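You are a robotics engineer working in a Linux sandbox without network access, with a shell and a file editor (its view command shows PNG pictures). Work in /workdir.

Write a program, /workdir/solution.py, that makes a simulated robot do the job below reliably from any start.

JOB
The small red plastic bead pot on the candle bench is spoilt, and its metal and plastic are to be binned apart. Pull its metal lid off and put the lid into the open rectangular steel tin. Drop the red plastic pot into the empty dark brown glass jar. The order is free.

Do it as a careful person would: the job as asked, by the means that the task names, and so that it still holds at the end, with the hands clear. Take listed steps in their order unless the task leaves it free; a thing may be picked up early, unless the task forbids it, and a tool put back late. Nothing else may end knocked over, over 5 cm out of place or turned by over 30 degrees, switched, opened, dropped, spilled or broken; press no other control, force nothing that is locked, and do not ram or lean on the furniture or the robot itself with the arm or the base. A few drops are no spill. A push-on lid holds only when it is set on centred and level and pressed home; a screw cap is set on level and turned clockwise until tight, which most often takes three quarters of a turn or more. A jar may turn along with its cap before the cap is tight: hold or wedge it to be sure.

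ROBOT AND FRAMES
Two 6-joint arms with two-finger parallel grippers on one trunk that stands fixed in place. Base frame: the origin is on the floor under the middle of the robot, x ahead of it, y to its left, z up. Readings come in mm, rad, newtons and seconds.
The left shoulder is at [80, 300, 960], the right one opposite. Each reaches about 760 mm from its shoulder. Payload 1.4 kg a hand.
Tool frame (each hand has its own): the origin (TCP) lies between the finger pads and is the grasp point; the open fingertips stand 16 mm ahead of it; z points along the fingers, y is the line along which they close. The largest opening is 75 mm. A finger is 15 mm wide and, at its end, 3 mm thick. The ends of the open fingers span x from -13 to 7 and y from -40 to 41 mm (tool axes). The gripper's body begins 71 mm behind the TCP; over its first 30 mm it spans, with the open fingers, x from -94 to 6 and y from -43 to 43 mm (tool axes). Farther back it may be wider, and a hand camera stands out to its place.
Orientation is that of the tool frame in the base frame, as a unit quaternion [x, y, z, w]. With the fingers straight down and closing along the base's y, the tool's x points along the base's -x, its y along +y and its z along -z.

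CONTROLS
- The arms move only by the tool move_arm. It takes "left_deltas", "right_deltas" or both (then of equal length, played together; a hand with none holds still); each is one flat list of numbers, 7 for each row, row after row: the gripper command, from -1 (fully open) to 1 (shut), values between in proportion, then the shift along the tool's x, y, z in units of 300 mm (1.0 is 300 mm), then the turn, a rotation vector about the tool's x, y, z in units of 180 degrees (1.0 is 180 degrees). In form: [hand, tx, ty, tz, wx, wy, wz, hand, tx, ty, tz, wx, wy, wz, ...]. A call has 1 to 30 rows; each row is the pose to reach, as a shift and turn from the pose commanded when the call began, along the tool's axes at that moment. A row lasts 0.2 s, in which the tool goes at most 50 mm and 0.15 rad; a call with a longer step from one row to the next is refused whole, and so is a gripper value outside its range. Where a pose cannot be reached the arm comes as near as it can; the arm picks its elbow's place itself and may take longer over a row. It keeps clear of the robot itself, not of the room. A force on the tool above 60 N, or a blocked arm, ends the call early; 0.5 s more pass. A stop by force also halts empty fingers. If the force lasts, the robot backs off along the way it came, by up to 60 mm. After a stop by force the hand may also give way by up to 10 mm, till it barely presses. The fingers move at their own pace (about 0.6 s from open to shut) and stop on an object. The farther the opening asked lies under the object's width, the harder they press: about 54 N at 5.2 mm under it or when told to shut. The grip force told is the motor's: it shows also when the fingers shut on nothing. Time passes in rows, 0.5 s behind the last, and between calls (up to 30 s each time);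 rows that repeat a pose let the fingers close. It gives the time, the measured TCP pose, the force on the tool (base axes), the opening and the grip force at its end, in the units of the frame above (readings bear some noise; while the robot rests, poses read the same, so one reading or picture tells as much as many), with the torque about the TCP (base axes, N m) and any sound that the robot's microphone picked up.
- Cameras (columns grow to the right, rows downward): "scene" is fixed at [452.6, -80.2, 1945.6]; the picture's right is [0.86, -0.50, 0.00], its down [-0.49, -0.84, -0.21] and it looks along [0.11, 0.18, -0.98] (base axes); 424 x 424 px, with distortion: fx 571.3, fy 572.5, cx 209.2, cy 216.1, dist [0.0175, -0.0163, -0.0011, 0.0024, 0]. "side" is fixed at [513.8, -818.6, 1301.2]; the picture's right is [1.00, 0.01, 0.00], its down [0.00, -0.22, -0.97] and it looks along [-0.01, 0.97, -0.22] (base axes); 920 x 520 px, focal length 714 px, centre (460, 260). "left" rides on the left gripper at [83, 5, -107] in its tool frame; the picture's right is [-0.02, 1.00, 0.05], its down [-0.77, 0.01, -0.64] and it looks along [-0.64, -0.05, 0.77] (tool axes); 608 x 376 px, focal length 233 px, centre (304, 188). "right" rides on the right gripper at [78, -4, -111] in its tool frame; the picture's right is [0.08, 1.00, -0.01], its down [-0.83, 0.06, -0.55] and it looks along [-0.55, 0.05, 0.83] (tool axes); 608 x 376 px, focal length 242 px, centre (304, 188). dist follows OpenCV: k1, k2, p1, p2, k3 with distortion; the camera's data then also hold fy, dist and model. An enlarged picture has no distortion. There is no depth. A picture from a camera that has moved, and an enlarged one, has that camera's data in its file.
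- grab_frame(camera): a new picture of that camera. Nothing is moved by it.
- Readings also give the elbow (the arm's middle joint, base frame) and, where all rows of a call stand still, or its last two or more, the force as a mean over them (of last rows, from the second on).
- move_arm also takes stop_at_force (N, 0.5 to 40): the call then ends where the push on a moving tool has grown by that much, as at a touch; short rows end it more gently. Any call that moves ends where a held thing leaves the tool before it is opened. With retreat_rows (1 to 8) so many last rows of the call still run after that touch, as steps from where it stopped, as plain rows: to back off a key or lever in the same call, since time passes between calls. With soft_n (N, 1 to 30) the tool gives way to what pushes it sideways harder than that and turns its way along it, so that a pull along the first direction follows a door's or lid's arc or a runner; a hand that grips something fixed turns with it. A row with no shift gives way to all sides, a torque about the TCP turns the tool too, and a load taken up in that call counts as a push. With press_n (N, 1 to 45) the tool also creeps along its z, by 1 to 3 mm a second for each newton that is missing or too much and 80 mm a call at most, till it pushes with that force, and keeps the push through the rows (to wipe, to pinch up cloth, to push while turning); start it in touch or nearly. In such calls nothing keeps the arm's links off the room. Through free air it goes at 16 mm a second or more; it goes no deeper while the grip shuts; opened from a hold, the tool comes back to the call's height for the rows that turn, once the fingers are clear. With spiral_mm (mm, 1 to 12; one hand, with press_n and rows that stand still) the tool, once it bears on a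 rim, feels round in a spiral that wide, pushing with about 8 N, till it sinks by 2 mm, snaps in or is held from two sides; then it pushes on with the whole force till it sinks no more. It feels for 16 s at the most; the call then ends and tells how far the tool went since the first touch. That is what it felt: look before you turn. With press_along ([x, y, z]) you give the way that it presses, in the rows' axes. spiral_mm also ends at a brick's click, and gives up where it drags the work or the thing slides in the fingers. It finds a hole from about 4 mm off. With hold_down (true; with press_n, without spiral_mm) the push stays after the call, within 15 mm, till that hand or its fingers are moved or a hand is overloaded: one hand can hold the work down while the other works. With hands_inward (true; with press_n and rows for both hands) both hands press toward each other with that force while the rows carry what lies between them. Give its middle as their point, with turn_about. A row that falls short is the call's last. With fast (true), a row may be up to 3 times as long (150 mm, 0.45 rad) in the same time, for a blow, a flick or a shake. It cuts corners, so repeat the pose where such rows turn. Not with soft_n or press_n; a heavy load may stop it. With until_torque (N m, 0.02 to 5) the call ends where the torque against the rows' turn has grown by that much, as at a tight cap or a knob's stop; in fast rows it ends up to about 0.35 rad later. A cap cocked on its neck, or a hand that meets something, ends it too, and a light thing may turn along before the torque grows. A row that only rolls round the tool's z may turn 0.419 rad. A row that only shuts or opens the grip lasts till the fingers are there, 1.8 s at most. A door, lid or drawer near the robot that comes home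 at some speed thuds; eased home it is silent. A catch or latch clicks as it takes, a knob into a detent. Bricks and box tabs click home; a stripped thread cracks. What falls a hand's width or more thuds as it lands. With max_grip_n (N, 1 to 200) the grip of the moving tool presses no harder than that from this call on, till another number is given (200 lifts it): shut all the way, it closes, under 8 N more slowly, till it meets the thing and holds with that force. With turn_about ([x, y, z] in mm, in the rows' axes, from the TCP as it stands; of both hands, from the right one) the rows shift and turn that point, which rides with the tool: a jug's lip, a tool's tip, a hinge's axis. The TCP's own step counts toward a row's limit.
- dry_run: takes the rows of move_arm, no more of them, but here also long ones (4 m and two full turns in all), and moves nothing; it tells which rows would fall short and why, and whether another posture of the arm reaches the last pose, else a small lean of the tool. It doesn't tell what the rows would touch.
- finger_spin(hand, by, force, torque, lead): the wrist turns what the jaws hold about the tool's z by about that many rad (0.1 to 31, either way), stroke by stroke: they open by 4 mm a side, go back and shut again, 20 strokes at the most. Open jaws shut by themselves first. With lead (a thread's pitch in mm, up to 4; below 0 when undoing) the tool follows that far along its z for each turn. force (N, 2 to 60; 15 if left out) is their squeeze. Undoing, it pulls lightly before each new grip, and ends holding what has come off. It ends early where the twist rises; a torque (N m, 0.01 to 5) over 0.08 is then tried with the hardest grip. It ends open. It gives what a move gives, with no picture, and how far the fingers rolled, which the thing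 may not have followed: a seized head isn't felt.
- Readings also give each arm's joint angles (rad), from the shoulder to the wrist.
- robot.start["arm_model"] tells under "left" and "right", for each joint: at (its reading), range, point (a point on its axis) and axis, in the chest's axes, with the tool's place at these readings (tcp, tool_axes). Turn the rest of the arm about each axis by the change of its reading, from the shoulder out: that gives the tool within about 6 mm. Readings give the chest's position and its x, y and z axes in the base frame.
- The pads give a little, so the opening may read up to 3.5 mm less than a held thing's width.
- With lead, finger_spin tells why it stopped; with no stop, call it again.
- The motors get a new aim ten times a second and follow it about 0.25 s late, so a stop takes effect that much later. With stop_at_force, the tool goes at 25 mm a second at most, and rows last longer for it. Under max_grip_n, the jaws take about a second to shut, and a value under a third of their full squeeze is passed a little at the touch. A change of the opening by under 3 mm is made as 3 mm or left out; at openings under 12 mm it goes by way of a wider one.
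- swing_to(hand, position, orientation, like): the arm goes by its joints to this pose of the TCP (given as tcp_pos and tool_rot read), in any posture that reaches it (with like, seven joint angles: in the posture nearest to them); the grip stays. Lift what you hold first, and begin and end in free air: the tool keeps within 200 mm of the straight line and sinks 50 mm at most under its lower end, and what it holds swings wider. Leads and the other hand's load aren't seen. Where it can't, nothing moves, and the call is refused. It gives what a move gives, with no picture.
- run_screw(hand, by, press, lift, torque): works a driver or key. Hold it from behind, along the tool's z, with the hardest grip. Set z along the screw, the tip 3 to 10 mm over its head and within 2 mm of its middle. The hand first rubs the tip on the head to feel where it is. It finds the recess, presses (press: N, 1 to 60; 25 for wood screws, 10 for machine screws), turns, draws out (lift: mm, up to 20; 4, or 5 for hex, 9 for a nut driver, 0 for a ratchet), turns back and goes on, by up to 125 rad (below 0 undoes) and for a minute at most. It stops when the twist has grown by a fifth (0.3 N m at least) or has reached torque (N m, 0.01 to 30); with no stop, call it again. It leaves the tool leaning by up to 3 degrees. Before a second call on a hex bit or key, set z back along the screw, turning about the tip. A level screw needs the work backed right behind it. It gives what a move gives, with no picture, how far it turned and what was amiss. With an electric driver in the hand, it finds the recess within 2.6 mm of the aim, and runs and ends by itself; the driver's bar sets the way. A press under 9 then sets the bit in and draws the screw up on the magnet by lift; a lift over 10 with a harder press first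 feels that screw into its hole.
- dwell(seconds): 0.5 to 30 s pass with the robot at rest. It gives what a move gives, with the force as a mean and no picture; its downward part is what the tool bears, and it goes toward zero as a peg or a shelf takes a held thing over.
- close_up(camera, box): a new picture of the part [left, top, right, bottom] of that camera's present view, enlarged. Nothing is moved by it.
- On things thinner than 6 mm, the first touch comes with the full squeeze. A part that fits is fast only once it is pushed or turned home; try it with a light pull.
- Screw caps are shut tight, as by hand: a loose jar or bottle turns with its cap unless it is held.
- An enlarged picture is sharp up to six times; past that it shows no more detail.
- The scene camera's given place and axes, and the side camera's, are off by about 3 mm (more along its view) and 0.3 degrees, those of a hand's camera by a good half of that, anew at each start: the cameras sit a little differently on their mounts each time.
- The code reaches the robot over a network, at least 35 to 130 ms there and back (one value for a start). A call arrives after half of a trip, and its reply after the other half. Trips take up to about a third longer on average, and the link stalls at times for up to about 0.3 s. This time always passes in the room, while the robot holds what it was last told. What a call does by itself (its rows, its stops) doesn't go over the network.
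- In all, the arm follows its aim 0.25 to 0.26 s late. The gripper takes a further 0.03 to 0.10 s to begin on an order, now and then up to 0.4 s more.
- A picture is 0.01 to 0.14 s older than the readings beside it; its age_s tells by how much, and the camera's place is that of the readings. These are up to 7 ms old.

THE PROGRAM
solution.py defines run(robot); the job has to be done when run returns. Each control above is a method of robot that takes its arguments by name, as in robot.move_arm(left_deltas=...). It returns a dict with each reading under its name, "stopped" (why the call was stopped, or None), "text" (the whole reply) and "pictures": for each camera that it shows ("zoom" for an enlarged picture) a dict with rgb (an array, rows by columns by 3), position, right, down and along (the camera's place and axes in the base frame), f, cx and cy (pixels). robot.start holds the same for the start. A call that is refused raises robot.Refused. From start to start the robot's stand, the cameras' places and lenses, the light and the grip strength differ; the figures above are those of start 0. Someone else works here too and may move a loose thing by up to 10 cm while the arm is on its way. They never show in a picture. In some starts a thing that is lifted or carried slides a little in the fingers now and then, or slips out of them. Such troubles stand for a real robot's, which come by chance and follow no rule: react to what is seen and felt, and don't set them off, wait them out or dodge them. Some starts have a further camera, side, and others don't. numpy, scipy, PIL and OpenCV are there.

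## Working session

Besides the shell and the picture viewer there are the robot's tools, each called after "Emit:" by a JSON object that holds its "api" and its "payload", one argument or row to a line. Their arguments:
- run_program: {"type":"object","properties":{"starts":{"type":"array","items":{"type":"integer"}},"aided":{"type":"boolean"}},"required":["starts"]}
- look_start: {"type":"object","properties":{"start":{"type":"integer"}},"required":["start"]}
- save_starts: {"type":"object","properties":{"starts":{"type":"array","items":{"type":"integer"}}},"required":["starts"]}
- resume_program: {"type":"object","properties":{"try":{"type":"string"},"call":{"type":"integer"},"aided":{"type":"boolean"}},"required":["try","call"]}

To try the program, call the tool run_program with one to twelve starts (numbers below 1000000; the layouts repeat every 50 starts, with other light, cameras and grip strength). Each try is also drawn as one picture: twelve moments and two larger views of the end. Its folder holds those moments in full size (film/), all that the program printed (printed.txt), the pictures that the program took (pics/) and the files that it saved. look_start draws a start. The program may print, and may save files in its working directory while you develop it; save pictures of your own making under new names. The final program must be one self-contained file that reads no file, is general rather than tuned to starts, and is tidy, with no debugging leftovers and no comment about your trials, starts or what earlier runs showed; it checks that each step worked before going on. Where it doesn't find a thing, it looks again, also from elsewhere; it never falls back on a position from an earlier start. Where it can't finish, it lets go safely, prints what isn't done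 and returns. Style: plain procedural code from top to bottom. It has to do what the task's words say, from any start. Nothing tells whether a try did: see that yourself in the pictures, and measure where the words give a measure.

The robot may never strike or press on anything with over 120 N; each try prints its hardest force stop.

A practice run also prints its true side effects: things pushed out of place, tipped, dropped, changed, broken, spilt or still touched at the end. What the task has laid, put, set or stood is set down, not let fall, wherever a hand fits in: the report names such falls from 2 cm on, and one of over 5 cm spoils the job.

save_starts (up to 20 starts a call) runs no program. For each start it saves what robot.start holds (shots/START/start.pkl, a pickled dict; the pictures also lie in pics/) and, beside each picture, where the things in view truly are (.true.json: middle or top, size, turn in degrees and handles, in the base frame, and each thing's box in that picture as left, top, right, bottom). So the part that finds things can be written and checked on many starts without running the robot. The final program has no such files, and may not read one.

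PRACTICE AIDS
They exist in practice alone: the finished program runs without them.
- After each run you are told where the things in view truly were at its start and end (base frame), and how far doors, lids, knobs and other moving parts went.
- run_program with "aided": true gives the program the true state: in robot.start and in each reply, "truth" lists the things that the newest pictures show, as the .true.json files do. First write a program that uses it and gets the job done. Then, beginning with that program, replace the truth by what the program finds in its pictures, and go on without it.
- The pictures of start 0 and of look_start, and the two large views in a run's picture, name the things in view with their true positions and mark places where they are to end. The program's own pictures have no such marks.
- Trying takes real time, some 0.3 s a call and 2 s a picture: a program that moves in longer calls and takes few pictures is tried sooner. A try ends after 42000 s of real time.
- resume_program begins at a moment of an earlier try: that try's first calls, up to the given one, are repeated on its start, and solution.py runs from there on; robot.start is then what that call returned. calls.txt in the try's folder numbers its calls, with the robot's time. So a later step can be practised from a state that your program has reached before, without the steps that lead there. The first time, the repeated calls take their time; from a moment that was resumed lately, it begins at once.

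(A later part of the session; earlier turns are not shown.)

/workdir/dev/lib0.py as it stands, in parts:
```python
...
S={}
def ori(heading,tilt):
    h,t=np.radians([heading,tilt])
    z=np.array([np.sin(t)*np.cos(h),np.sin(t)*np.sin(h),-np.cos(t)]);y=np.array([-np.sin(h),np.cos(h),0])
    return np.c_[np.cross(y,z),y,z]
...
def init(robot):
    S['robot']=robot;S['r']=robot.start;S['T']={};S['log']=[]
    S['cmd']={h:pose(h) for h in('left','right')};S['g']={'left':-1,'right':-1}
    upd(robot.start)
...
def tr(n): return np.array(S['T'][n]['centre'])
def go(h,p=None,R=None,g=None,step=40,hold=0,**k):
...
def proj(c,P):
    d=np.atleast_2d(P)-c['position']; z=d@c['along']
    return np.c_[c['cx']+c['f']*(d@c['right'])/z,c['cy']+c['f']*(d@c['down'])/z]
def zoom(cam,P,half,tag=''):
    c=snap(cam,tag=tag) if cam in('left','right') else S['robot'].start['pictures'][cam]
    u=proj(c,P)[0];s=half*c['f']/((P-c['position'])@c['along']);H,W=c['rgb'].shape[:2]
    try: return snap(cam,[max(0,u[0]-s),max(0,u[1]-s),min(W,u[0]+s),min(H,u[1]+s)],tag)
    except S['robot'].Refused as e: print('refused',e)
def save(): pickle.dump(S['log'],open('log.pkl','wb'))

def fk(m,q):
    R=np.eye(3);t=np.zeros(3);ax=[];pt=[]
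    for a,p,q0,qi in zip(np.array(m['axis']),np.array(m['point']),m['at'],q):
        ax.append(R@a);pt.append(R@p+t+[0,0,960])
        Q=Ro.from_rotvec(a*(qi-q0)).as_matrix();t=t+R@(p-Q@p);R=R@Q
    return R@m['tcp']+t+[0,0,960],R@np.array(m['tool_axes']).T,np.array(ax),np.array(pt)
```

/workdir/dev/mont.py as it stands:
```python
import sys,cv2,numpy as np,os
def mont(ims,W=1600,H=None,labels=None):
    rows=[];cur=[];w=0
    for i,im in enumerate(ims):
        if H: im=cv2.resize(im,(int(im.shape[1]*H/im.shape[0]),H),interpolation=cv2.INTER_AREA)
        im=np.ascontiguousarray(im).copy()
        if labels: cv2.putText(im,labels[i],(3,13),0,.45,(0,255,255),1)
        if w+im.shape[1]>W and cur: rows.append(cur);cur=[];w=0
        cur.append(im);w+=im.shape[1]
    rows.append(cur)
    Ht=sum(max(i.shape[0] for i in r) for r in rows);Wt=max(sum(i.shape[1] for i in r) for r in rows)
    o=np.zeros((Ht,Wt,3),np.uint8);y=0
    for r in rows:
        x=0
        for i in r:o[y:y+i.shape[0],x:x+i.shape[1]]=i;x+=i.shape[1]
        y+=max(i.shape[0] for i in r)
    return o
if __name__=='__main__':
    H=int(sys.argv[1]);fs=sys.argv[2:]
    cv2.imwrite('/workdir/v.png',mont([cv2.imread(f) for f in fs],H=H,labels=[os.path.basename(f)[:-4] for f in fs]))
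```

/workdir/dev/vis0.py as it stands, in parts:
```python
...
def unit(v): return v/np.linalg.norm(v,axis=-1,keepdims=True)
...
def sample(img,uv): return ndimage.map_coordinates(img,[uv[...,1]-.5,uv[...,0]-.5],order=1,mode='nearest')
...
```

View /workdir/v.png

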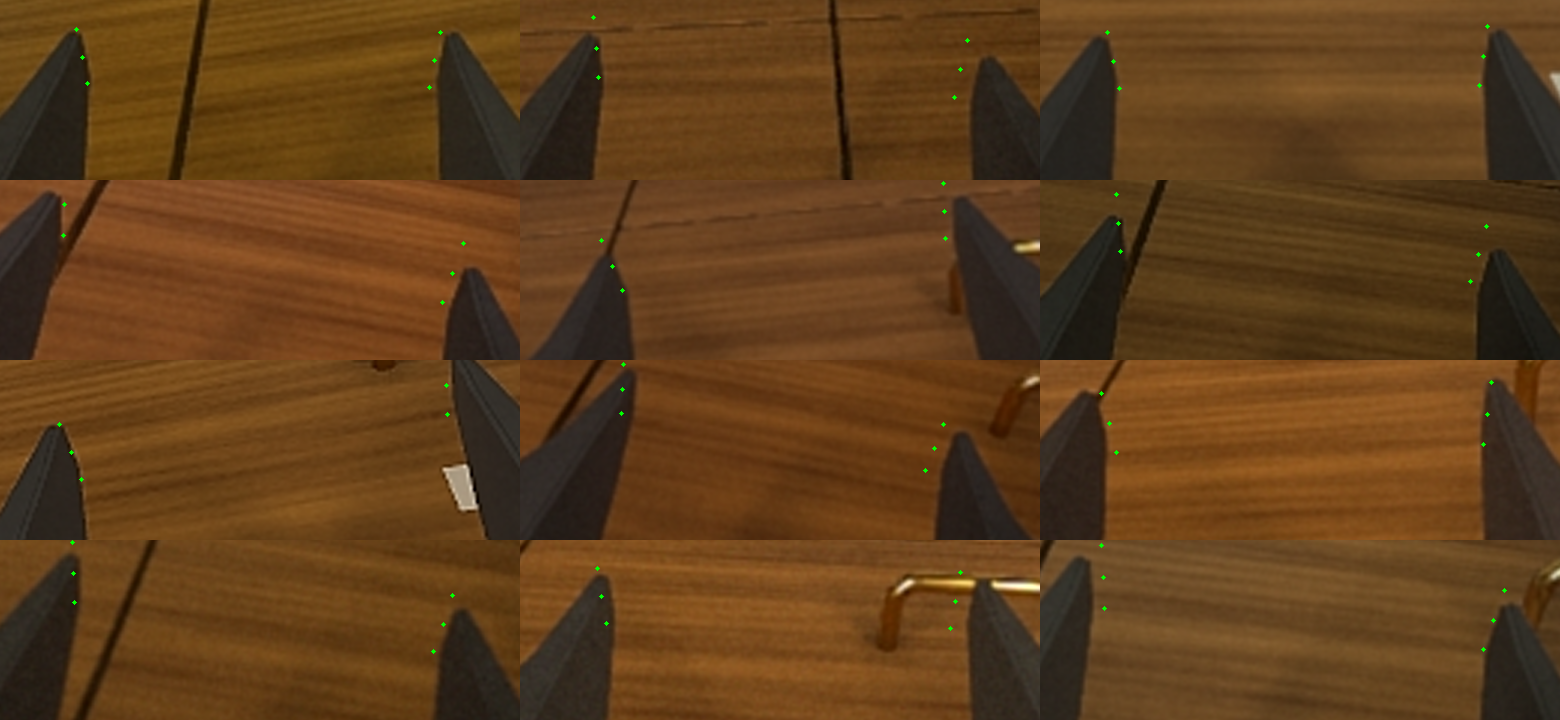

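```bash
cd /workdir; cat > dev/t6.py <<'E'
exec(open('dev/lib0.py').read());exec(open('dev/vis0.py').read())
import sys;sys.path.insert(0,'dev');from mont import mont
def fit2(c,img,outline,x0,sig,widths,k):
    x=np.array(x0,float);sig=np.array(sig,float);H,W=img.shape[:2]
    for wd in widths:
        uv,n=outline(x);s=np.arange(-wd*k-1,wd*k+1.01,.25)
        q=uv[:,None]+s[None,:,None]*n[:,None]
        g=np.sqrt(sum((sample(img[...,ch],q-n[:,None])-sample(img[...,ch],q+n[:,None]))**2 for ch in range(3)))
        i=np.argmax(g*np.exp(-.5*(s/(wd*k+1))**2),1);j=np.arange(len(i));tg=q[j,i];st=np.maximum(g[j,i],0)
        w0=np.minimum(st/(np.median(st)+1e-6),1)
        for it in range(4):
            uv=outline(x)[0];r=((tg-uv)*n).sum(1)/k
            J=np.array([((outline(x+d)[0]-uv)*n).sum(1)/k/.05 for d in .05*np.eye(len(x))]).T
            w=w0/(1+(r/max(.3,wd/3))**2)**2
            x+=np.linalg.solve(J.T@(w[:,None]*J)+np.diag(1/sig**2),J.T@(w*r)+(x0-x)/sig**2)
    return x,np.mean((abs(r)<.5)&(w0>.3)),r
zs=np.linspace(13,-35,17);zi=np.linspace(13,-26,14)
to=3+(16-zs)*.45;ti=0*zi
pics=[]
for s in range(60):
  d=pickle.load(open(f'shots/{s}/start.pkl','rb'))
  for h in('left','right'):
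    c=dict(d['pictures'][h]);m=d['arm_model'][h]
    p=np.array(m['tcp'])+[0,0,960];R=np.array(m['tool_axes']).T
    c['position']=R.T@(c['position']-p)
    for k in('right','down','along'):c[k]=R.T@c[k]
    pics.append((c,np.log(cv2.GaussianBlur(c['rgb'].astype(np.float32),(0,0),.7)+20)))
def outline(c,x):
    P=[];T=[]
    for s in(-1,1):
        a=np.c_[7+(16-zs)*.07,s*(37.5+to),zs];b=np.c_[-7-(16-zi)*.85,s*(37.5+ti),zi]
        P+=[a,b];T+=[s*np.gradient(a,axis=0),s*np.gradient(b,axis=0)]
    P=np.vstack(P)+x;T=np.vstack(T);uv=proj(c,P);t=unit(proj(c,P+.01*T)-uv)
    return uv,np.c_[t[:,1],-t[:,0]]
for it in range(4):
    F=[fit2(c,im,lambda x:outline(c,x),np.zeros(3),[6,6,6],[5,3,1.5,.7],1.7) for c,im in pics]
    X=np.array([f[0] for f in F]);print(X.mean(0),X[::2].mean(0),X.std(0),np.sort([f[1] for f in F])[[0,1,2,5,20,60]]*100)
    r=np.median([f[2]+((outline(c,f[0])[0]-outline(c,f[0]-X.mean(0))[0])*outline(c,f[0])[1]).sum(1)/1.7 for f,(c,im) in zip(F,pics)],0).reshape(2,-1)
    if it<3: to=to+r.mean(0)[:17];ti=ti+r.mean(0)[17:]
np.set_printoptions(precision=2);print(to,ti,r,sep='\n')
ims=[]
for i in np.argsort([f[1] for f in F])[:6]:
    c=pics[i][0];im=cv2.resize(c['rgb'][...,::-1],None,fx=1.4,fy=1.4)
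    for u in outline(c,F[i][0])[0]*1.4:cv2.circle(im,(int(u[0]),int(u[1])),1,(0,255,0),-1)
    ims.append(im[170:470,160:690])
cv2.imwrite('v.png',mont(ims))
E
python3 dev/t6.py
```

```text
[ 0.5  1.  -4.3] [ 0.8  0.8 -5. ] [1.1 1.1 2.2] [24.2 24.2 24.2 27.4 32.3 38.7]
[-0.8  1.  -1.4] [-0.3  0.7 -1.9] [1.2 1.1 2.1] [48.4 50.  50.  51.6 53.2 54.8]
[-0.5  1.  -0.7] [ 0.2  0.7 -1. ] [1.4 1.1 1.8] [51.6 51.6 51.6 53.2 54.8 58.1]
[-0.2  1.  -0.3] [ 0.5  0.7 -0.6] [1.5 1.2 1.8] [48.4 48.4 51.6 53.2 56.5 59.7]
[ 1.8   2.29  2.79  3.66  6.42  8.15  9.54 10.84 12.23 13.3  14.56 15.93 17.21 18.33 19.77 20.84 22.21]
[0.78 0.77 0.73 0.67 0.75 0.88 1.03 1.17 1.31 1.46 1.61 1.76 1.92 2.05]
[[-0.92 -0.82 -0.9  -1.08 -1.65 -0.96 -0.98 -1.04 -1.18 -0.94 -1.04 -1.05 -1.19 -1.05 -1.1  -1.31 -1.25 -0.97 -0.96 -0.93 -0.95 -0.96 -0.96 -0.99 -0.97 -0.98
  -0.98 -0.96 -0.94 -0.98 -0.97]
 [ 0.6   0.72  0.58  0.01 -0.52  0.18  0.26  0.27  0.24  0.38  0.12  0.21  0.29  0.28  0.34  0.44  0.38  0.91  0.9   0.92  0.97  0.93  0.92  0.93  0.97  0.96
   0.97  0.94  0.95  0.99  0.97]]
```

View /workdir/v.png

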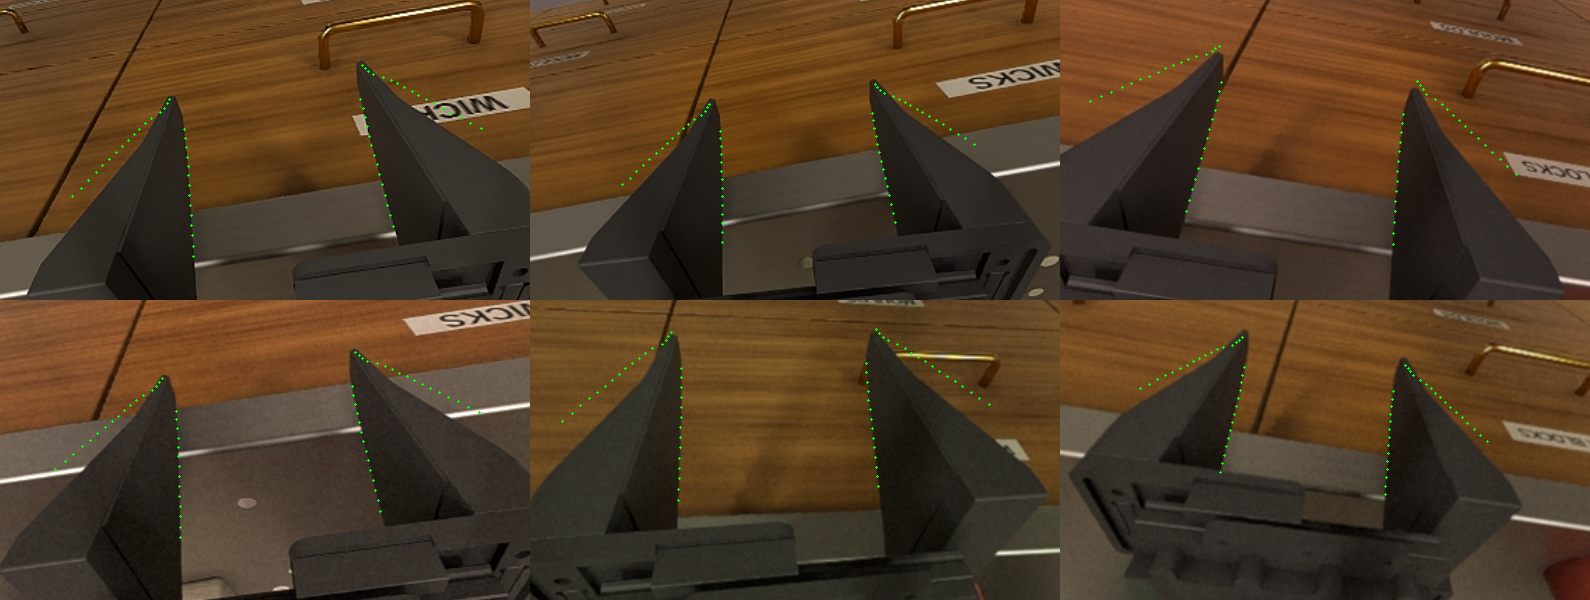

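```bash
cd /workdir; sed -i 's/to=3+(16-zs)\*.45;ti=0\*zi/to=1+(16-zs)*.25;ti=0*zi+.7/; s/^for it in range(4):$/for it in range(9):/; s/if it<3: to/if it<8: to/' dev/t6.py; python3 dev/t6.py
```

```text
[-1.  1. -3.] [-0.2  0.8 -3. ] [1.5 1.1 1.4] [35.5 45.2 46.8 51.6 54.8 59.7]
[-0.2  1.  -0.2] [ 0.7  0.7 -0.2] [1.6 1.1 1.6] [72.6 74.2 74.2 74.2 80.6 87.1]
[ 0.   1.  -0.1] [ 0.9  0.8 -0.2] [1.7 1.1 1.6] [74.2 75.8 79.  79.  87.1 96.8]
[-0.   1.  -0.1] [ 0.9  0.8 -0.3] [1.6 1.1 1.5] [66.1 72.6 72.6 75.8 88.7 98.4]
[ 0.   1.  -0.1] [ 0.9  0.8 -0.2] [1.6 1.1 1.5] [61.3 69.4 71.  75.8 91.9 98.4]
[-0.   1.  -0.1] [ 0.9  0.8 -0.2] [1.6 1.1 1.5] [67.7 71.  71.  74.2 90.3 96.8]
[-0.   1.  -0.1] [ 0.9  0.8 -0.2] [1.6 1.1 1.5] [69.4 71.  72.6 75.8 90.3 96.8]
[ 0.   1.  -0.1] [ 0.9  0.8 -0.2] [1.6 1.1 1.6] [56.5 69.4 71.  75.8 88.7 96.8]
[-0.   1.  -0.1] [ 0.9  0.8 -0.1] [1.6 1.1 1.6] [56.5 71.  71.  74.2 88.7 98.4]
[ 1.32  2.38  2.79  3.15  3.51  3.86  4.23  4.59  4.95  5.3   5.86  6.83  7.82  8.83  9.86 10.91 11.96]
[0.8  0.79 0.74 0.73 0.75 0.89 1.05 1.17 1.32 1.45 1.64 1.78 1.9  2.07]
[[-0.62 -0.66 -0.79 -0.81 -0.81 -0.82 -0.86 -0.87 -0.89 -0.87 -0.8  -0.78 -0.8  -0.82 -0.84 -0.87 -0.91 -0.92 -0.89 -0.91 -0.93 -0.92 -0.89 -0.93 -0.95 -0.92
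  -0.96 -0.91 -0.97 -0.97 -0.96]
 [ 0.54  0.67  0.79  0.8   0.82  0.82  0.86  0.88  0.88  0.86  0.8   0.76  0.78  0.79  0.82  0.85  0.91  0.92  0.89  0.91  0.92  0.93  0.9   0.93  0.96  0.95
   0.95  0.93  0.96  0.97  0.98]]
```

View /workdir/v.png

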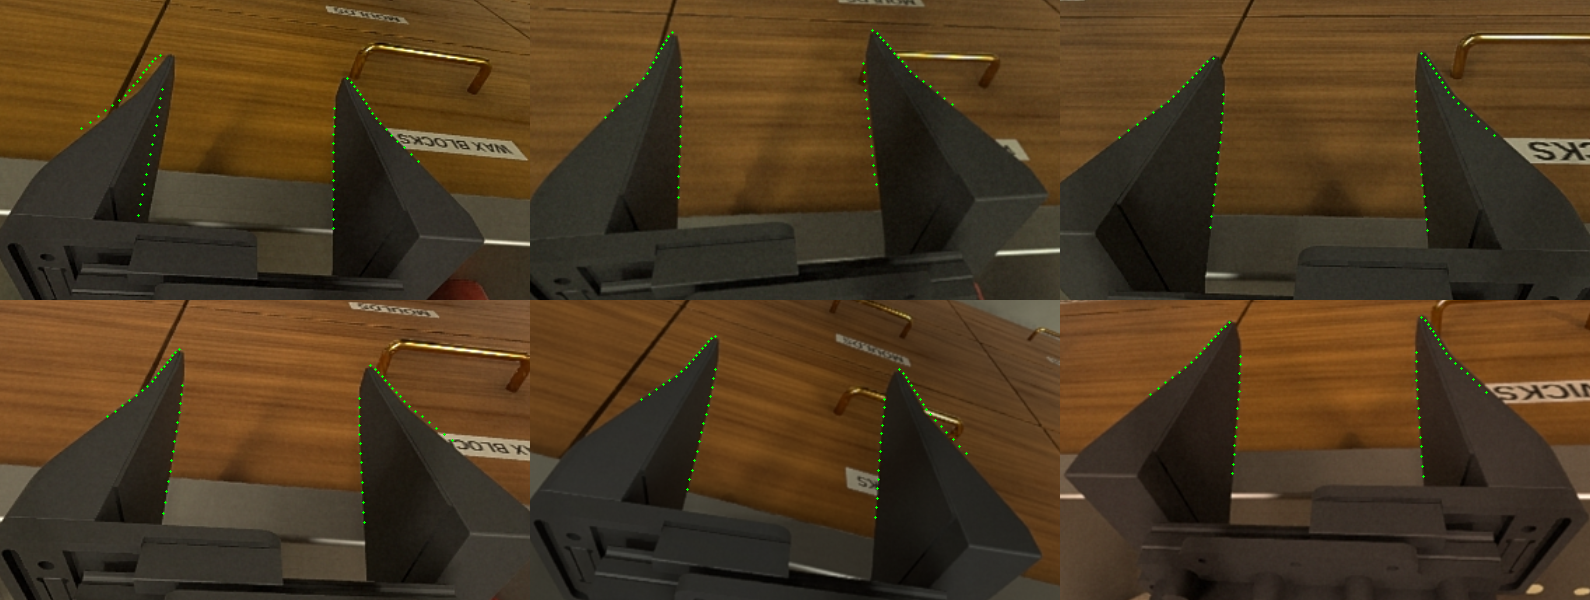

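```bash
cd /workdir; cat > dev/e3.py <<'E'
import sys,io,contextlib
def run(robot):
  with open('out.txt','w') as fo, contextlib.redirect_stdout(fo):
    init(robot);arm=robot.start['arm_model']
    P=tr('pot of beads');D={}
    for h in('left','right'):
        S['cmd'][h]=(S['cmd'][h][0],ori(0,0))
        go(h,S['cmd'][h][0]+[0,0,100])
    for h,q0 in(('left',[.3,.6,0,1.6,-.6,1.7,0]),('right',[.1,.75,0,.9,.7,1.55,0])):
        q0=np.array(q0);out=[]
        for k in [0,0,1,2,3,4,5,6,7,6,5,4,3,2,1,0,-1,-2,-3,-3,-3,4,5,-4,-5]:
            q=q0+k*.004*np.array([1,1,0,1,1,1,1]);p,R,_,_=fk(arm[h],q)
            r=go(h,p,R);out.append(np.r_[k*4,1000*(np.array(r[h+'_joint angles'])-q0)[[0,1,3,4,5,6]]])
        D[h]=np.array(out)
    pickle.dump(D,open('D.pkl','wb'))
E
cat dev/lib0.py dev/e3.py > solution.py
```

```text
(no output)
```

Emit:
{"api": "run_program", "payload": {
  "starts": [0,2],
  "aided": true
}}

```text
start 0: the program ran to its end; ended at 46 s after 52 calls; force stops 0; side effects: none; picture: runs/006_start0/film.png
truly, at the start (base frame, mm): pot of beads middle [568.0, -41.0, 920.0], turned -8.0 degrees; empty candle jar middle [729.0, 160.0, 938.0], turned -5.0 degrees; wax block middle [540.0, 300.0, 922.0], turned -21.0 degrees; grimy ring middle [691.0, -292.0, 902.0], turned 35.0 degrees; bead pot lid middle [568.0, -41.0, 945.0], turned -8.0 degrees; wax mould middle [729.0, -140.0, 925.0], turned -12.0 degrees; wicks drawer middle [623.0, 549.0, 684.0], slid to 0.0 (shut 0.0, open 400.0); wax melter temperature dial middle [753.0, 497.0, 990.0], turned to 0.0 degrees (shut 0.0, open 180.0); wax melter tap middle [700.0, 523.0, 1083.0], turned to 0.0 degrees (shut 0.0, open 90.0); scent oils drawer middle [730.0, -519.0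, 684.0], slid to 0.0 (shut 0.0, open 400.0); wax blocks drawer middle [677.0, 15.0, 684.0], slid to 0.0 (shut 0.0, open 400.0)
truly, at the end (base frame, mm): pot of beads middle [568.0, -41.0, 920.0], turned -8.0 degrees; empty candle jar middle [729.0, 160.0, 938.0], turned -5.0 degrees; grimy ring middle [691.0, -292.0, 902.0], turned 35.0 degrees; wax mould middle [729.0, -140.0, 925.0], turned -12.0 degrees; bead pot lid middle [568.0, -41.0, 945.0], turned -8.0 degrees; wax block middle [540.0, 300.0, 922.0], turned -21.0 degrees; ultrasonic cleaner start key middle [847.0, -378.0, 932.0], slid to -0.0 (shut 0.0, open 2.0); ultrasonic cleaner middle [924.0, -331.0, 936.0], turned -84.0 degrees; cleaning pot middle [936.0, -329.0, 989.0], turned 6.0 degrees; wax blocks drawer middle [677.0, 15.0, 684.0], slid to 0.0 (shut 0.0, open 400.0); wax melter temperature dial middle [753.0, 497.0, 990.0], turned to 0.0 degrees (shut 0.0, open 180.0); wax melter tap middle [700.0, 523.0, 1083.0], turned to 0.0 degrees (shut 0.0, open 90.0); scent oils drawer middle [730.0, -519.0, 684.0], slid to 0.0 (shut 0.0, open 400.0)
truly, parts that move: wicks drawer slides from 0 (shut) to 400 (open) mm: 0 at the start, 0 to 0 on the way, 0 at the end; wax melter temperature dial turns from 0 (shut) to 180 (open) degrees: 0 at the start, 0 to 0 on the way, 0 at the end; wax melter tap turns from 0 (shut) to 90 (open) degrees: 0 at the start, 0 to 0 on the way, 0 at the end; scent oils drawer slides from 0 (shut) to 400 (open) mm: 0 at the start, 0 to 0 on the way, 0 at the end; wax blocks drawer slides from 0 (shut) to 400 (open) mm: 0 at the start, 0 to 0 on the way, 0 at the end; ultrasonic cleaner start key slides from 0 (shut) to 2 (open) mm: -0 at the start, -0 to -0 on the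 way, -0 at the end

start 2: the program ran to its end; ended at 50 s after 52 calls; force stops 0; side effects: none; picture: runs/006_start2/film.png
truly, at the start (base frame, mm): pot of beads middle [552.0, -147.0, 927.0], turned 9.0 degrees; empty candle jar middle [748.0, 24.0, 946.0], turned 15.0 degrees; grimy ring middle [557.0, -425.0, 910.0], turned 6.0 degrees; bead pot lid middle [552.0, -147.0, 952.0], turned 9.0 degrees; wax mould middle [702.0, -255.0, 932.0], turned -10.0 degrees; wax block middle [675.0, 147.0, 928.0], turned -135.0 degrees; wax blocks drawer middle [683.0, -115.0, 692.0], slid to 0.0 (shut 0.0, open 400.0); wicks drawer middle [718.0, 421.0, 692.0], slid to 0.0 (shut 0.0, open 400.0)
truly, at the end (base frame, mm): pot of beads middle [552.0, -147.0, 927.0], turned 9.0 degrees; empty candle jar middle [748.0, 24.0, 946.0], turned 15.0 degrees; wax mould middle [704.0, -255.0, 932.0], turned -10.0 degrees; wax block middle [675.0, 147.0, 928.0], turned -135.0 degrees; bead pot lid middle [552.0, -147.0, 952.0], turned 9.0 degrees; grimy ring middle [557.0, -425.0, 910.0], turned 6.0 degrees; wax melter tap middle [790.0, 383.0, 1091.0], turned to 0.0 degrees (shut 0.0, open 90.0); ultrasonic cleaner start key middle [786.0, -531.0, 939.0], slid to -0.0 (shut 0.0, open 2.0); wax blocks drawer middle [683.0, -115.0, 692.0], slid to 0.0 (shut 0.0, open 400.0); ultrasonic cleaner middle [869.0, -496.0, 943.0], turned -94.0 degrees; cleaning pot middle [882.0, -497.0, 996.0], turned -4.0 degrees; wax melter middle [881.0, 405.0, 1042.0], turned -94.0 degrees; wax melter lid middle [934.0, 402.0, 1182.0], turned to -0.0 degrees (shut 0.0, open 100.0)
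truly, parts that move: wax blocks drawer slides from 0 (shut) to 400 (open) mm: 0 at the start, 0 to 0 on the way, 0 at the end; wicks drawer slides from 0 (shut) to 400 (open) mm: 0 at the start, 0 to 0 on the way, 0 at the end; wax melter tap turns from 0 (shut) to 90 (open) degrees: 0 at the start, 0 to 0 on the way, 0 at the end; wax melter lid turns from 0 (shut) to 100 (open) degrees: -0 at the start, -0 to -0 on the way, -0 at the end; ultrasonic cleaner start key slides from 0 (shut) to 2 (open) mm: -0 at the start, -0 to -0 on the way, -0 at the end
```

```bash
cd /workdir; python3 -c "
import pickle,numpy as np
np.set_printoptions(linewidth=200)
A=[pickle.load(open(f'runs/006_start{s}/D.pkl','rb')) for s in (0,2)]
for i in range(25): print('%3d'%A[0]['left'][i,0],' | '.join(' '.join('%3d'%round(v) for v in a[h][i,1:]) for a in A for h in('left','right')))
"; grep '!!' runs/006*/out.txt | head -3
```

```text
  0   2 -28  28 -11  -2   9 |  -4  -5   1  12  -4   2 |  -7 -19  21   8  -5  12 |  -7 -13  20  -2   2   2
  0   0 -28  28 -14   0  10 |  -4  -5   1  12  -5   0 |  -7 -19  16   8  -4  12 |  -7 -13  20  -2   2   2
  4   4 -24  27 -11   0  10 |  -4   2 -10  12  -7   2 |  -3 -15  14  10  -2  14 |  -4  -6  15  -2   0   3
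  8   5 -15  27 -11   0  10 |   3   6   1  10  -4   5 |   0 -10  14   8   0  14 |   1  -3  13   2   3   7
 12   9 -14  27  -2   2  12 |   5   6   4  10  -4   7 |   4  -5  14  10   2  16 |   8   2  13   5   9   7
 16  16 -12  27  -2  14  14 |  12   7  16  14   3  12 |   9  -5  14  14   5  16 |  10  13  13  17  12  16
 20  16  -5  28  -2  14  14 |  13  18   9  30   3  14 |  14   2  18  14  14  24 |  12  13  34   9  12  14
 24  19  -3  32   3  16  21 |  19  18  22  24  10  19 |  19   7  23  17  19  26 |  17  11  32  10  14  16
 28  25   2  39   3  23  26 |  20  18  27  24  10  19 |  23   9  27  29  19  33 |  22  14  32  19  21  21
 24  23   2  39   0  24  26 |  20  25  16  28  10  17 |  21   9  27  24  19  31 |  20  27  15  23  19  21
 20  23   2  39   0  23  26 |  17  25  15  21  10  17 |  21   9  27  22  19  28 |  19  27  13  23  19  21
 16  19   0  39  -2  14  21 |  17  25   8  23  10  19 |  18   9  27  17  17  24 |  17  27  13  21  17  21
 12  14   0  39  -6  12  21 |  15  23   9  14   5  14 |  12   9  27  12  14  23 |  17  25  11  21  17  19
  8  11   0  37 -13  12  16 |  12  25   1  21   3  12 |   9   9  16  12  12  21 |  12  23  13  10  12  10
  4   7   0  32 -13   9   9 |   6  23  -8  14  -4   5 |   2   9  13   8   2  12 |   8  23   4  10  10  10
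  0   5  -1  27 -20   9   5 |   3  20 -10  10  -7   5 |  -2   7   9   5   0  12 |   3  20  -5   7   3   5
 -4  -2  -1  25 -23  -4   2 |  -1  16  -5   2  -7   3 |  -3   6   9   5   0   5 |   1  20 -22  10   3   7
 -8  -5  -8  21 -27  -5  -2 |  -6  13 -12   2 -14  -3 | -10   2   4  -2 -12   0 |  -4   7  -8  -7  -2  -2
-12  -7 -14  16 -27  -5  -5 |  -9   7  -8  -7 -19 -10 | -14  -1   2  -9 -14  -5 |  -7   6 -17  -9  -4  -5
-12  -7 -12  16 -27  -5  -5 |  -9   7 -10  -7 -19  -9 | -14  -1   2  -9 -14  -5 |  -7   6 -17  -9  -4  -5
-12  -7 -12  16 -27  -5  -5 |  -9   7 -10  -7 -19  -9 | -14  -1   2  -9 -14  -5 |  -7   6 -17  -9  -4  -5
 16  12 -10  27 -14  10  14 |  12   9   6  14   2   7 |  14  -1  13  10  10  17 |   6  14  -1   9   9  12
 20  18  -7  30  -9  12  16 |  17  16  16  21   9  16 |  16   2  18  17  10  23 |  15  28  -8  30  16  16
-16 -14 -14  14 -27 -16  -7 | -11   9 -26   0 -19  -9 | -12   0  -8  -9 -12  -9 | -16  14 -22  -4 -11  -9
-20 -16 -22   9 -34 -16 -10 | -14   4 -36   0 -25 -14 | -16  -5 -10 -14 -14 -12 | -21   4 -22 -14 -18 -14
```

```bash
cd /workdir; cat > dev/e4.py <<'E'
import sys,io,contextlib
def dry(h,poses):
    p0,R0=S['cmd'][h];rows=[]
    for p,R in poses: rows+=[S['g'][h],*(R0.T@(p-p0)/300),*(Ro.from_matrix(R0.T@R).as_rotvec()/np.pi)]
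    return S['robot'].dry_run(**{h+'_deltas':[float(x) for x in rows]})
def run(robot):
  with open('out.txt','w') as fo, contextlib.redirect_stdout(fo):
    init(robot);arm=robot.start['arm_model']
    for h in('left','right'):
        S['cmd'][h]=(S['cmd'][h][0],ori(0,0))
        go(h,S['cmd'][h][0]+[0,0,100],g=1-2*46/75)
    go('right',[330,-330,980])
    C=np.array([500,-50,1040.])
    go('left',C+[50,100,0],ori(0,90))
    zoom('side',C+[-40,100,35],130)
    go('left',C,ori(-25,90))
    zoom('scene',C+ori(-25,90)@[-40,0,-70],110)
    go('right',C+[0,-170,50],ori(30,60))
    for hd,tl in((80,60),(25,60),(60,90)):
        R=ori(hd,tl)
        r=dry('right',[(C-R[:,2]*d,R) for d in range(150,-41,-10)]);print(hd,tl,r['text'],[k for k in r])
    save()
E
cat dev/lib0.py dev/e4.py > solution.py
```

```text
(no output)
```

Emit:
{"api": "run_program", "payload": {
  "starts": [4],
  "aided": true
}}

```text
start 4: the program ran to its end; ended at 12 s after 11 calls; force stops 0; side effects: none; picture: runs/007_start4/film.png
truly, at the start (base frame, mm): pot of beads middle [557.0, -133.0, 914.0], turned 4.0 degrees; empty candle jar middle [732.0, 39.0, 933.0], turned 10.0 degrees; grimy ring middle [613.0, -345.0, 897.0], turned 44.0 degrees; bead pot lid middle [557.0, -133.0, 939.0], turned 4.0 degrees; wax block middle [636.0, 153.0, 915.0], turned -51.0 degrees; wax mould middle [681.0, -263.0, 919.0], turned 1.0 degrees; wicks drawer middle [656.0, 451.0, 678.0], slid to 0.0 (shut 0.0, open 400.0); wax melter tap middle [731.0, 421.0, 1078.0], turned to 0.0 degrees (shut 0.0, open 90.0); wax melter temperature dial middle [782.0, 391.0, 984.0], turned to 0.0 degrees (shut 0.0, open 180.0); wax blocks drawer middle [673.0, -85.0, 678.0], slid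 to 0.0 (shut 0.0, open 400.0)
truly, at the end (base frame, mm): pot of beads middle [557.0, -133.0, 914.0], turned 4.0 degrees; empty candle jar middle [732.0, 39.0, 933.0], turned 10.0 degrees; bead pot lid middle [557.0, -133.0, 939.0], turned 4.0 degrees; wax block middle [636.0, 153.0, 915.0], turned -51.0 degrees; grimy ring middle [613.0, -345.0, 897.0], turned 44.0 degrees; wax mould middle [681.0, -263.0, 919.0], turned 1.0 degrees; wax blocks drawer middle [673.0, -85.0, 678.0], slid to 0.0 (shut 0.0, open 400.0)
truly, parts that move: wicks drawer slides from 0 (shut) to 400 (open) mm: 0 at the start, 0 to 0 on the way, 0 at the end; wax melter tap turns from 0 (shut) to 90 (open) degrees: 0 at the start, 0 to 0 on the way, 0 at the end; wax melter temperature dial turns from 0 (shut) to 180 (open) degrees: 0 at the start, 0 to 0 on the way, 0 at the end; wax blocks drawer slides from 0 (shut) to 400 (open) mm: 0 at the start, 0 to 0 on the way, 0 at the end
```

```bash
cd /workdir; cut -c1-900 runs/007_start4/out.txt; python3 dev/mont.py 560 runs/007_start4/pics/*zoom.png
```

```text
t1.2 left to [399.2 301.1 984.8] err [-1.7  0.8 -3.2] rot [-0.2  0.3  0.1] F [-5.0, -0.8, -3.4] open 45.9 0.0 stop None
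t2.5 right to [ 396.4 -300.1  984.2] err [-0.6 -0.9 -5.8] rot [0.3 1.  0. ] F [-1.2, 0.5, -2.5] open 45.9 0.1 stop None
t3.5 right to [ 330. -330.  980.] err [-0.1 -0.4 -0.4] rot [ 0.2  0.5 -0.1] F [5.1, -0.5, 1.4] open 45.9 0.0 stop None
t6.9 left to [ 550.   50. 1040.] err [-3.1  3.6  4. ] rot [-0.3 -0.3  0. ] F [-3.9, 2.4, 0.8] open 45.9 0.1 stop None
t8.5 left to [ 500.  -50. 1040.] err [ 0.5  2.6 -2. ] rot [ 0.1 -0.   0.6] F [4.4, -4.7, 0.3] open 45.9 0.0 stop None
t11.3 right to [ 500. -220. 1090.] err [ 1.1 -2.4  1.1] rot [ 0.5  0.3 -0.5] F [3.7, -0.4, 3.4] open 45.9 0.1 stop None
80 60 every row is in reach ['stopped', 'text', 'every row is in reach', 'truth', 'pictures']
25 60 right hand would fall short: row 18, 19, 20 (row 18: the arm would meet the other arm; short by 5.0 mm and 0.0 rad; no clear posture reaches the last pose from here; it does with the tool turned by [-0.105, 0.244, 0.0] rad about the base axes) ['stopped', 'text', 'right hand would fall short', 'truth', 'pictures']
60 90 every row is in reach ['stopped', 'text', 'every row is in reach', 'truth', 'pictures']
```

View /workdir/v.png

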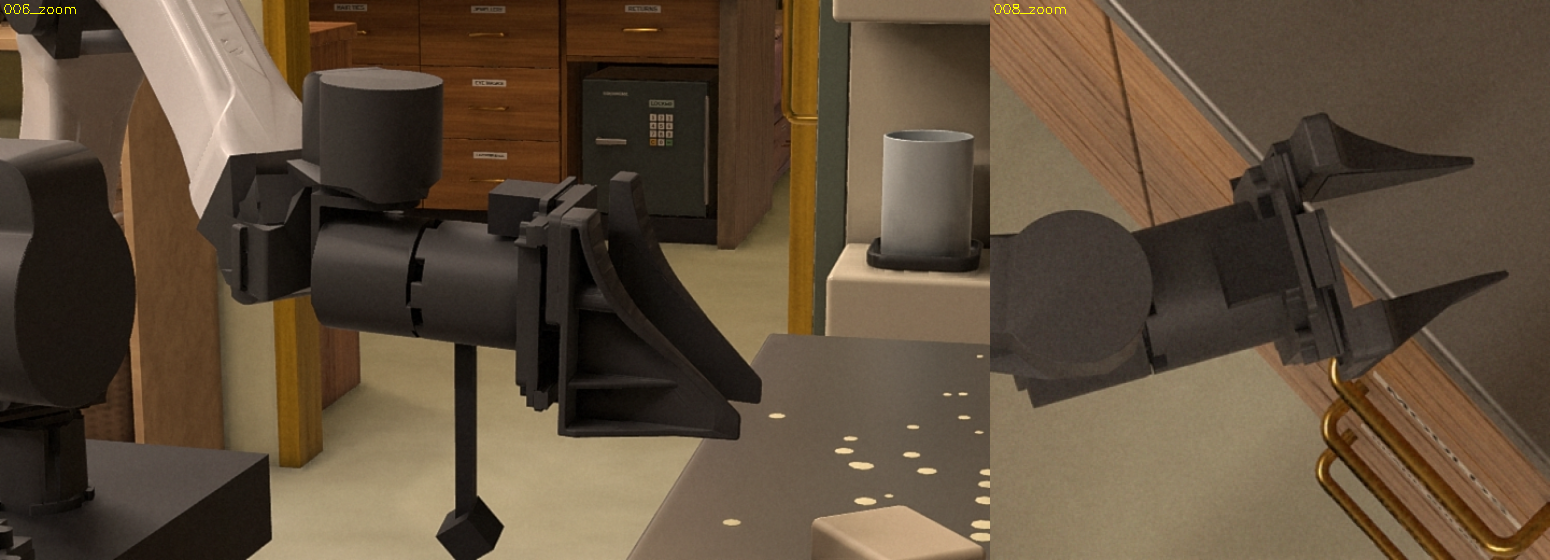

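```bash
cd /workdir; cat > dev/geo.py <<'E'
exec(open('dev/lib0.py').read())
from scipy.spatial import cKDTree
def hand_pts(op,st=2.):
    P=[]
    for z in np.arange(16,-65.1,-st):
        xa=np.interp(-z,[-16,25,45,53,65],[-6,-37,-60,-86,-86]);xb=np.interp(-z,[-16,65],[7,12]);t=np.interp(-z,[-16,15,35,60],[2.5,5.5,12,23])
        for x in np.linspace(xa,xb,int((xb-xa)/st)+2):
            for y in np.linspace(0,t,int(t/st)+2): P+=[(x,op/2+y,z),(x,-op/2-y,z)]
    def box(a,b,s=4):
        g=np.meshgrid(*[np.linspace(u,v,int((v-u)/s)+2) for u,v in zip(a,b)]);return np.c_[[k.ravel() for k in g]].T
    cyl=box((-73,-29,-200),(-15,29,-85));cyl=cyl[np.hypot(cyl[:,0]+44,cyl[:,1])<30]
    return np.vstack([P,box((-94,-43,-85),(6,43,-65)),cyl,box((-15,-10,-128),(80,10,-116)),box((72,-20,-138),(110,20,-100))])
if __name__=='__main__':
  for first in('B','A'):
    print('holds first',first)
    A=hand_pts(62 if first=='B' else 42);B=hand_pts(44 if first=='B' else 60)
    for tA in(85,):
        RA=ori(0,tA);pa=np.array([-8,0,14.]);tree=cKDTree(pa+A@RA.T)
        for tB in(0,15,25,35,45,55):
            o=[]
            for psi in(30,45,60,75,90,105,120,135):
                RB=ori(psi,tB);pb=np.array([0,0,45.])-RB@[1,0,12]
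                o.append(tree.query(pb+B@RB.T,distance_upper_bound=30)[0].min())
            print(tA,tB,np.array(o))
E
python3 dev/geo.py
```

```text
holds first B
85 0 [ 9.2  9.   9.7 10.6 11.   0.7  0.2  0.1]
85 15 [ 9.7  9.4 10.7 13.5 11.9 10.5  8.8  6.1]
85 25 [ 6.2  3.8  5.2  4.1  9.  13.6 11.4  9.7]
85 35 [ 0.3  0.7  0.7  0.4  7.1 11.1 10.2  9.4]
85 45 [0.3 0.1 0.2 0.1 6.  8.4 8.7 8.8]
85 55 [0.1 0.1 0.1 0.1 2.8 5.6 7.2 8.2]
holds first A
85 0 [0.7 0.3 0.3 0.5 0.4 0.1 0.1 0.3]
85 15 [0.2 0.3 0.1 1.3 4.3 2.7 0.3 0.2]
85 25 [0.2 0.3 0.4 0.2 1.9 0.8 0.7 0.2]
85 35 [0.1 0.2 0.2 0.2 0.7 0.8 0.4 0.3]
85 45 [0.1 0.2 0.1 0.1 0.3 0.3 0.3 0.4]
85 55 [0.1 0.2 0.1 0.1 0.3 0.1 0.1 0.2]
```

```bash
cd /workdir; cat > dev/geo2.py <<'E'
exec(open('dev/geo.py').read().split("if __name__")[0])
A=hand_pts(42);B=hand_pts(44)
for tA,dep,hh in((85,9,13),(90,9,16),(100,9,8)):
    RA=ori(0,tA);pa=np.array([-dep,0,hh]);tree=cKDTree(pa+A@RA.T)
    for tB in(15,25,35,45,55):
        o=[];w=[]
        for psi in(30,45,60,75,90,105,120,135,150):
            RB=ori(psi,tB);pb=np.array([0,0,45.])-RB@[1,0,12];Q=pb+B@RB.T
            d=tree.query(Q,distance_upper_bound=30)[0];o.append(d.min());w.append(Q[d.argmin()])
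        print(tA,tB,np.array(o),w[1],w[4],w[7])
E
python3 dev/geo2.py
```

```text
85 15 [ 2.2  3.1  3.   6.  10.1  7.5  3.9  2.1  3.3] [-15.6  19.   41.5] [-25.5  12.5  54.6] [-14.  -20.7  39.6]
85 25 [2.1 3.3 3.9 2.6 9.7 6.4 3.7 1.5 3.4] [-16.4  18.2  41.2] [-26.8 -15.2  60. ] [-14.7 -20.   38.8]
85 35 [0.9 0.4 0.2 0.4 7.  5.  3.4 2.  3.5] [-66.3  -8.1 101. ] [-26.8 -17.6  57.1] [-15.5 -19.2  38.3]
85 45 [0.4 0.3 0.2 0.2 4.3 3.7 2.9 2.  2.8] [-54.  -22.9  98.1] [-26.8 -19.4  53.9] [-15.4 -19.5  39.3]
85 55 [0.2 0.1 0.1 0.2 1.4 2.  2.2 1.9 2. ] [-59.7 -21.   97.7] [-26.8 -20.7  50.3] [-15.1 -20.1  39.9]
90 15 [ 1.9  2.8  2.9  6.1 10.6  7.7  3.8  1.4  2.9] [-15.6  19.   41.5] [-25.3  11.6  52.2] [-14.  -20.7  39.6]
90 25 [ 1.6  3.   3.7  6.8 10.6  6.7  3.7  1.1  3.1] [-15.2  19.4  42. ] [-26.2 -12.4  54.7] [-14.7 -20.   38.8]
90 35 [1.2 2.9 0.4 4.4 8.  5.4 3.3 1.5 2.9] [-16.   18.7  41.5] [-26.6 -16.4  55.5] [-14.7 -20.2  39.8]
90 45 [0.2 0.5 0.2 1.9 5.1 3.9 2.6 1.7 2.2] [-57.5 -20.9  85.7] [-26.6 -17.9  52.5] [-15.4 -19.5  39.3]
90 55 [0.1 0.1 0.1 0.6 2.5 2.2 2.  1.5 1.2] [-71.  -26.8  92. ] [-26.8 -20.7  50.3] [-15.1 -20.1  39.9]
100 15 [10.5 11.  12.4 13.1 16.4 12.6 10.3 11.4 12.7] [-20.7  14.   39.6] [-24.5   7.8  42.9] [-15.2 -19.4  40.1]
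100 25 [10.3 10.2 12.5 14.  16.9 13.  10.  10.5 13. ] [-20.   14.7  38.8] [-24.5   8.   44.3] [-14.7 -20.   38.8]
100 35 [10.1  9.7 12.3 14.9 17.1 13.3 10.   9.8 12.1] [-19.2  15.5  38.3] [-25.5  -8.9  46.1] [-15.5 -19.2  38.3]
100 45 [10.2  9.3 10.2 15.3 15.7 13.  10.3  9.3 11.3] [-18.3  16.3  37.9] [-25.9 -11.9  47.2] [-16.3 -18.3  37.9]
100 55 [ 3.8  0.4  1.5 15.1 13.7 12.3 10.5  9.1 10.7] [-76.2 -20.7  79.6] [-26.2 -15.5  47.2] [-17.2 -17.4  37.8]
```

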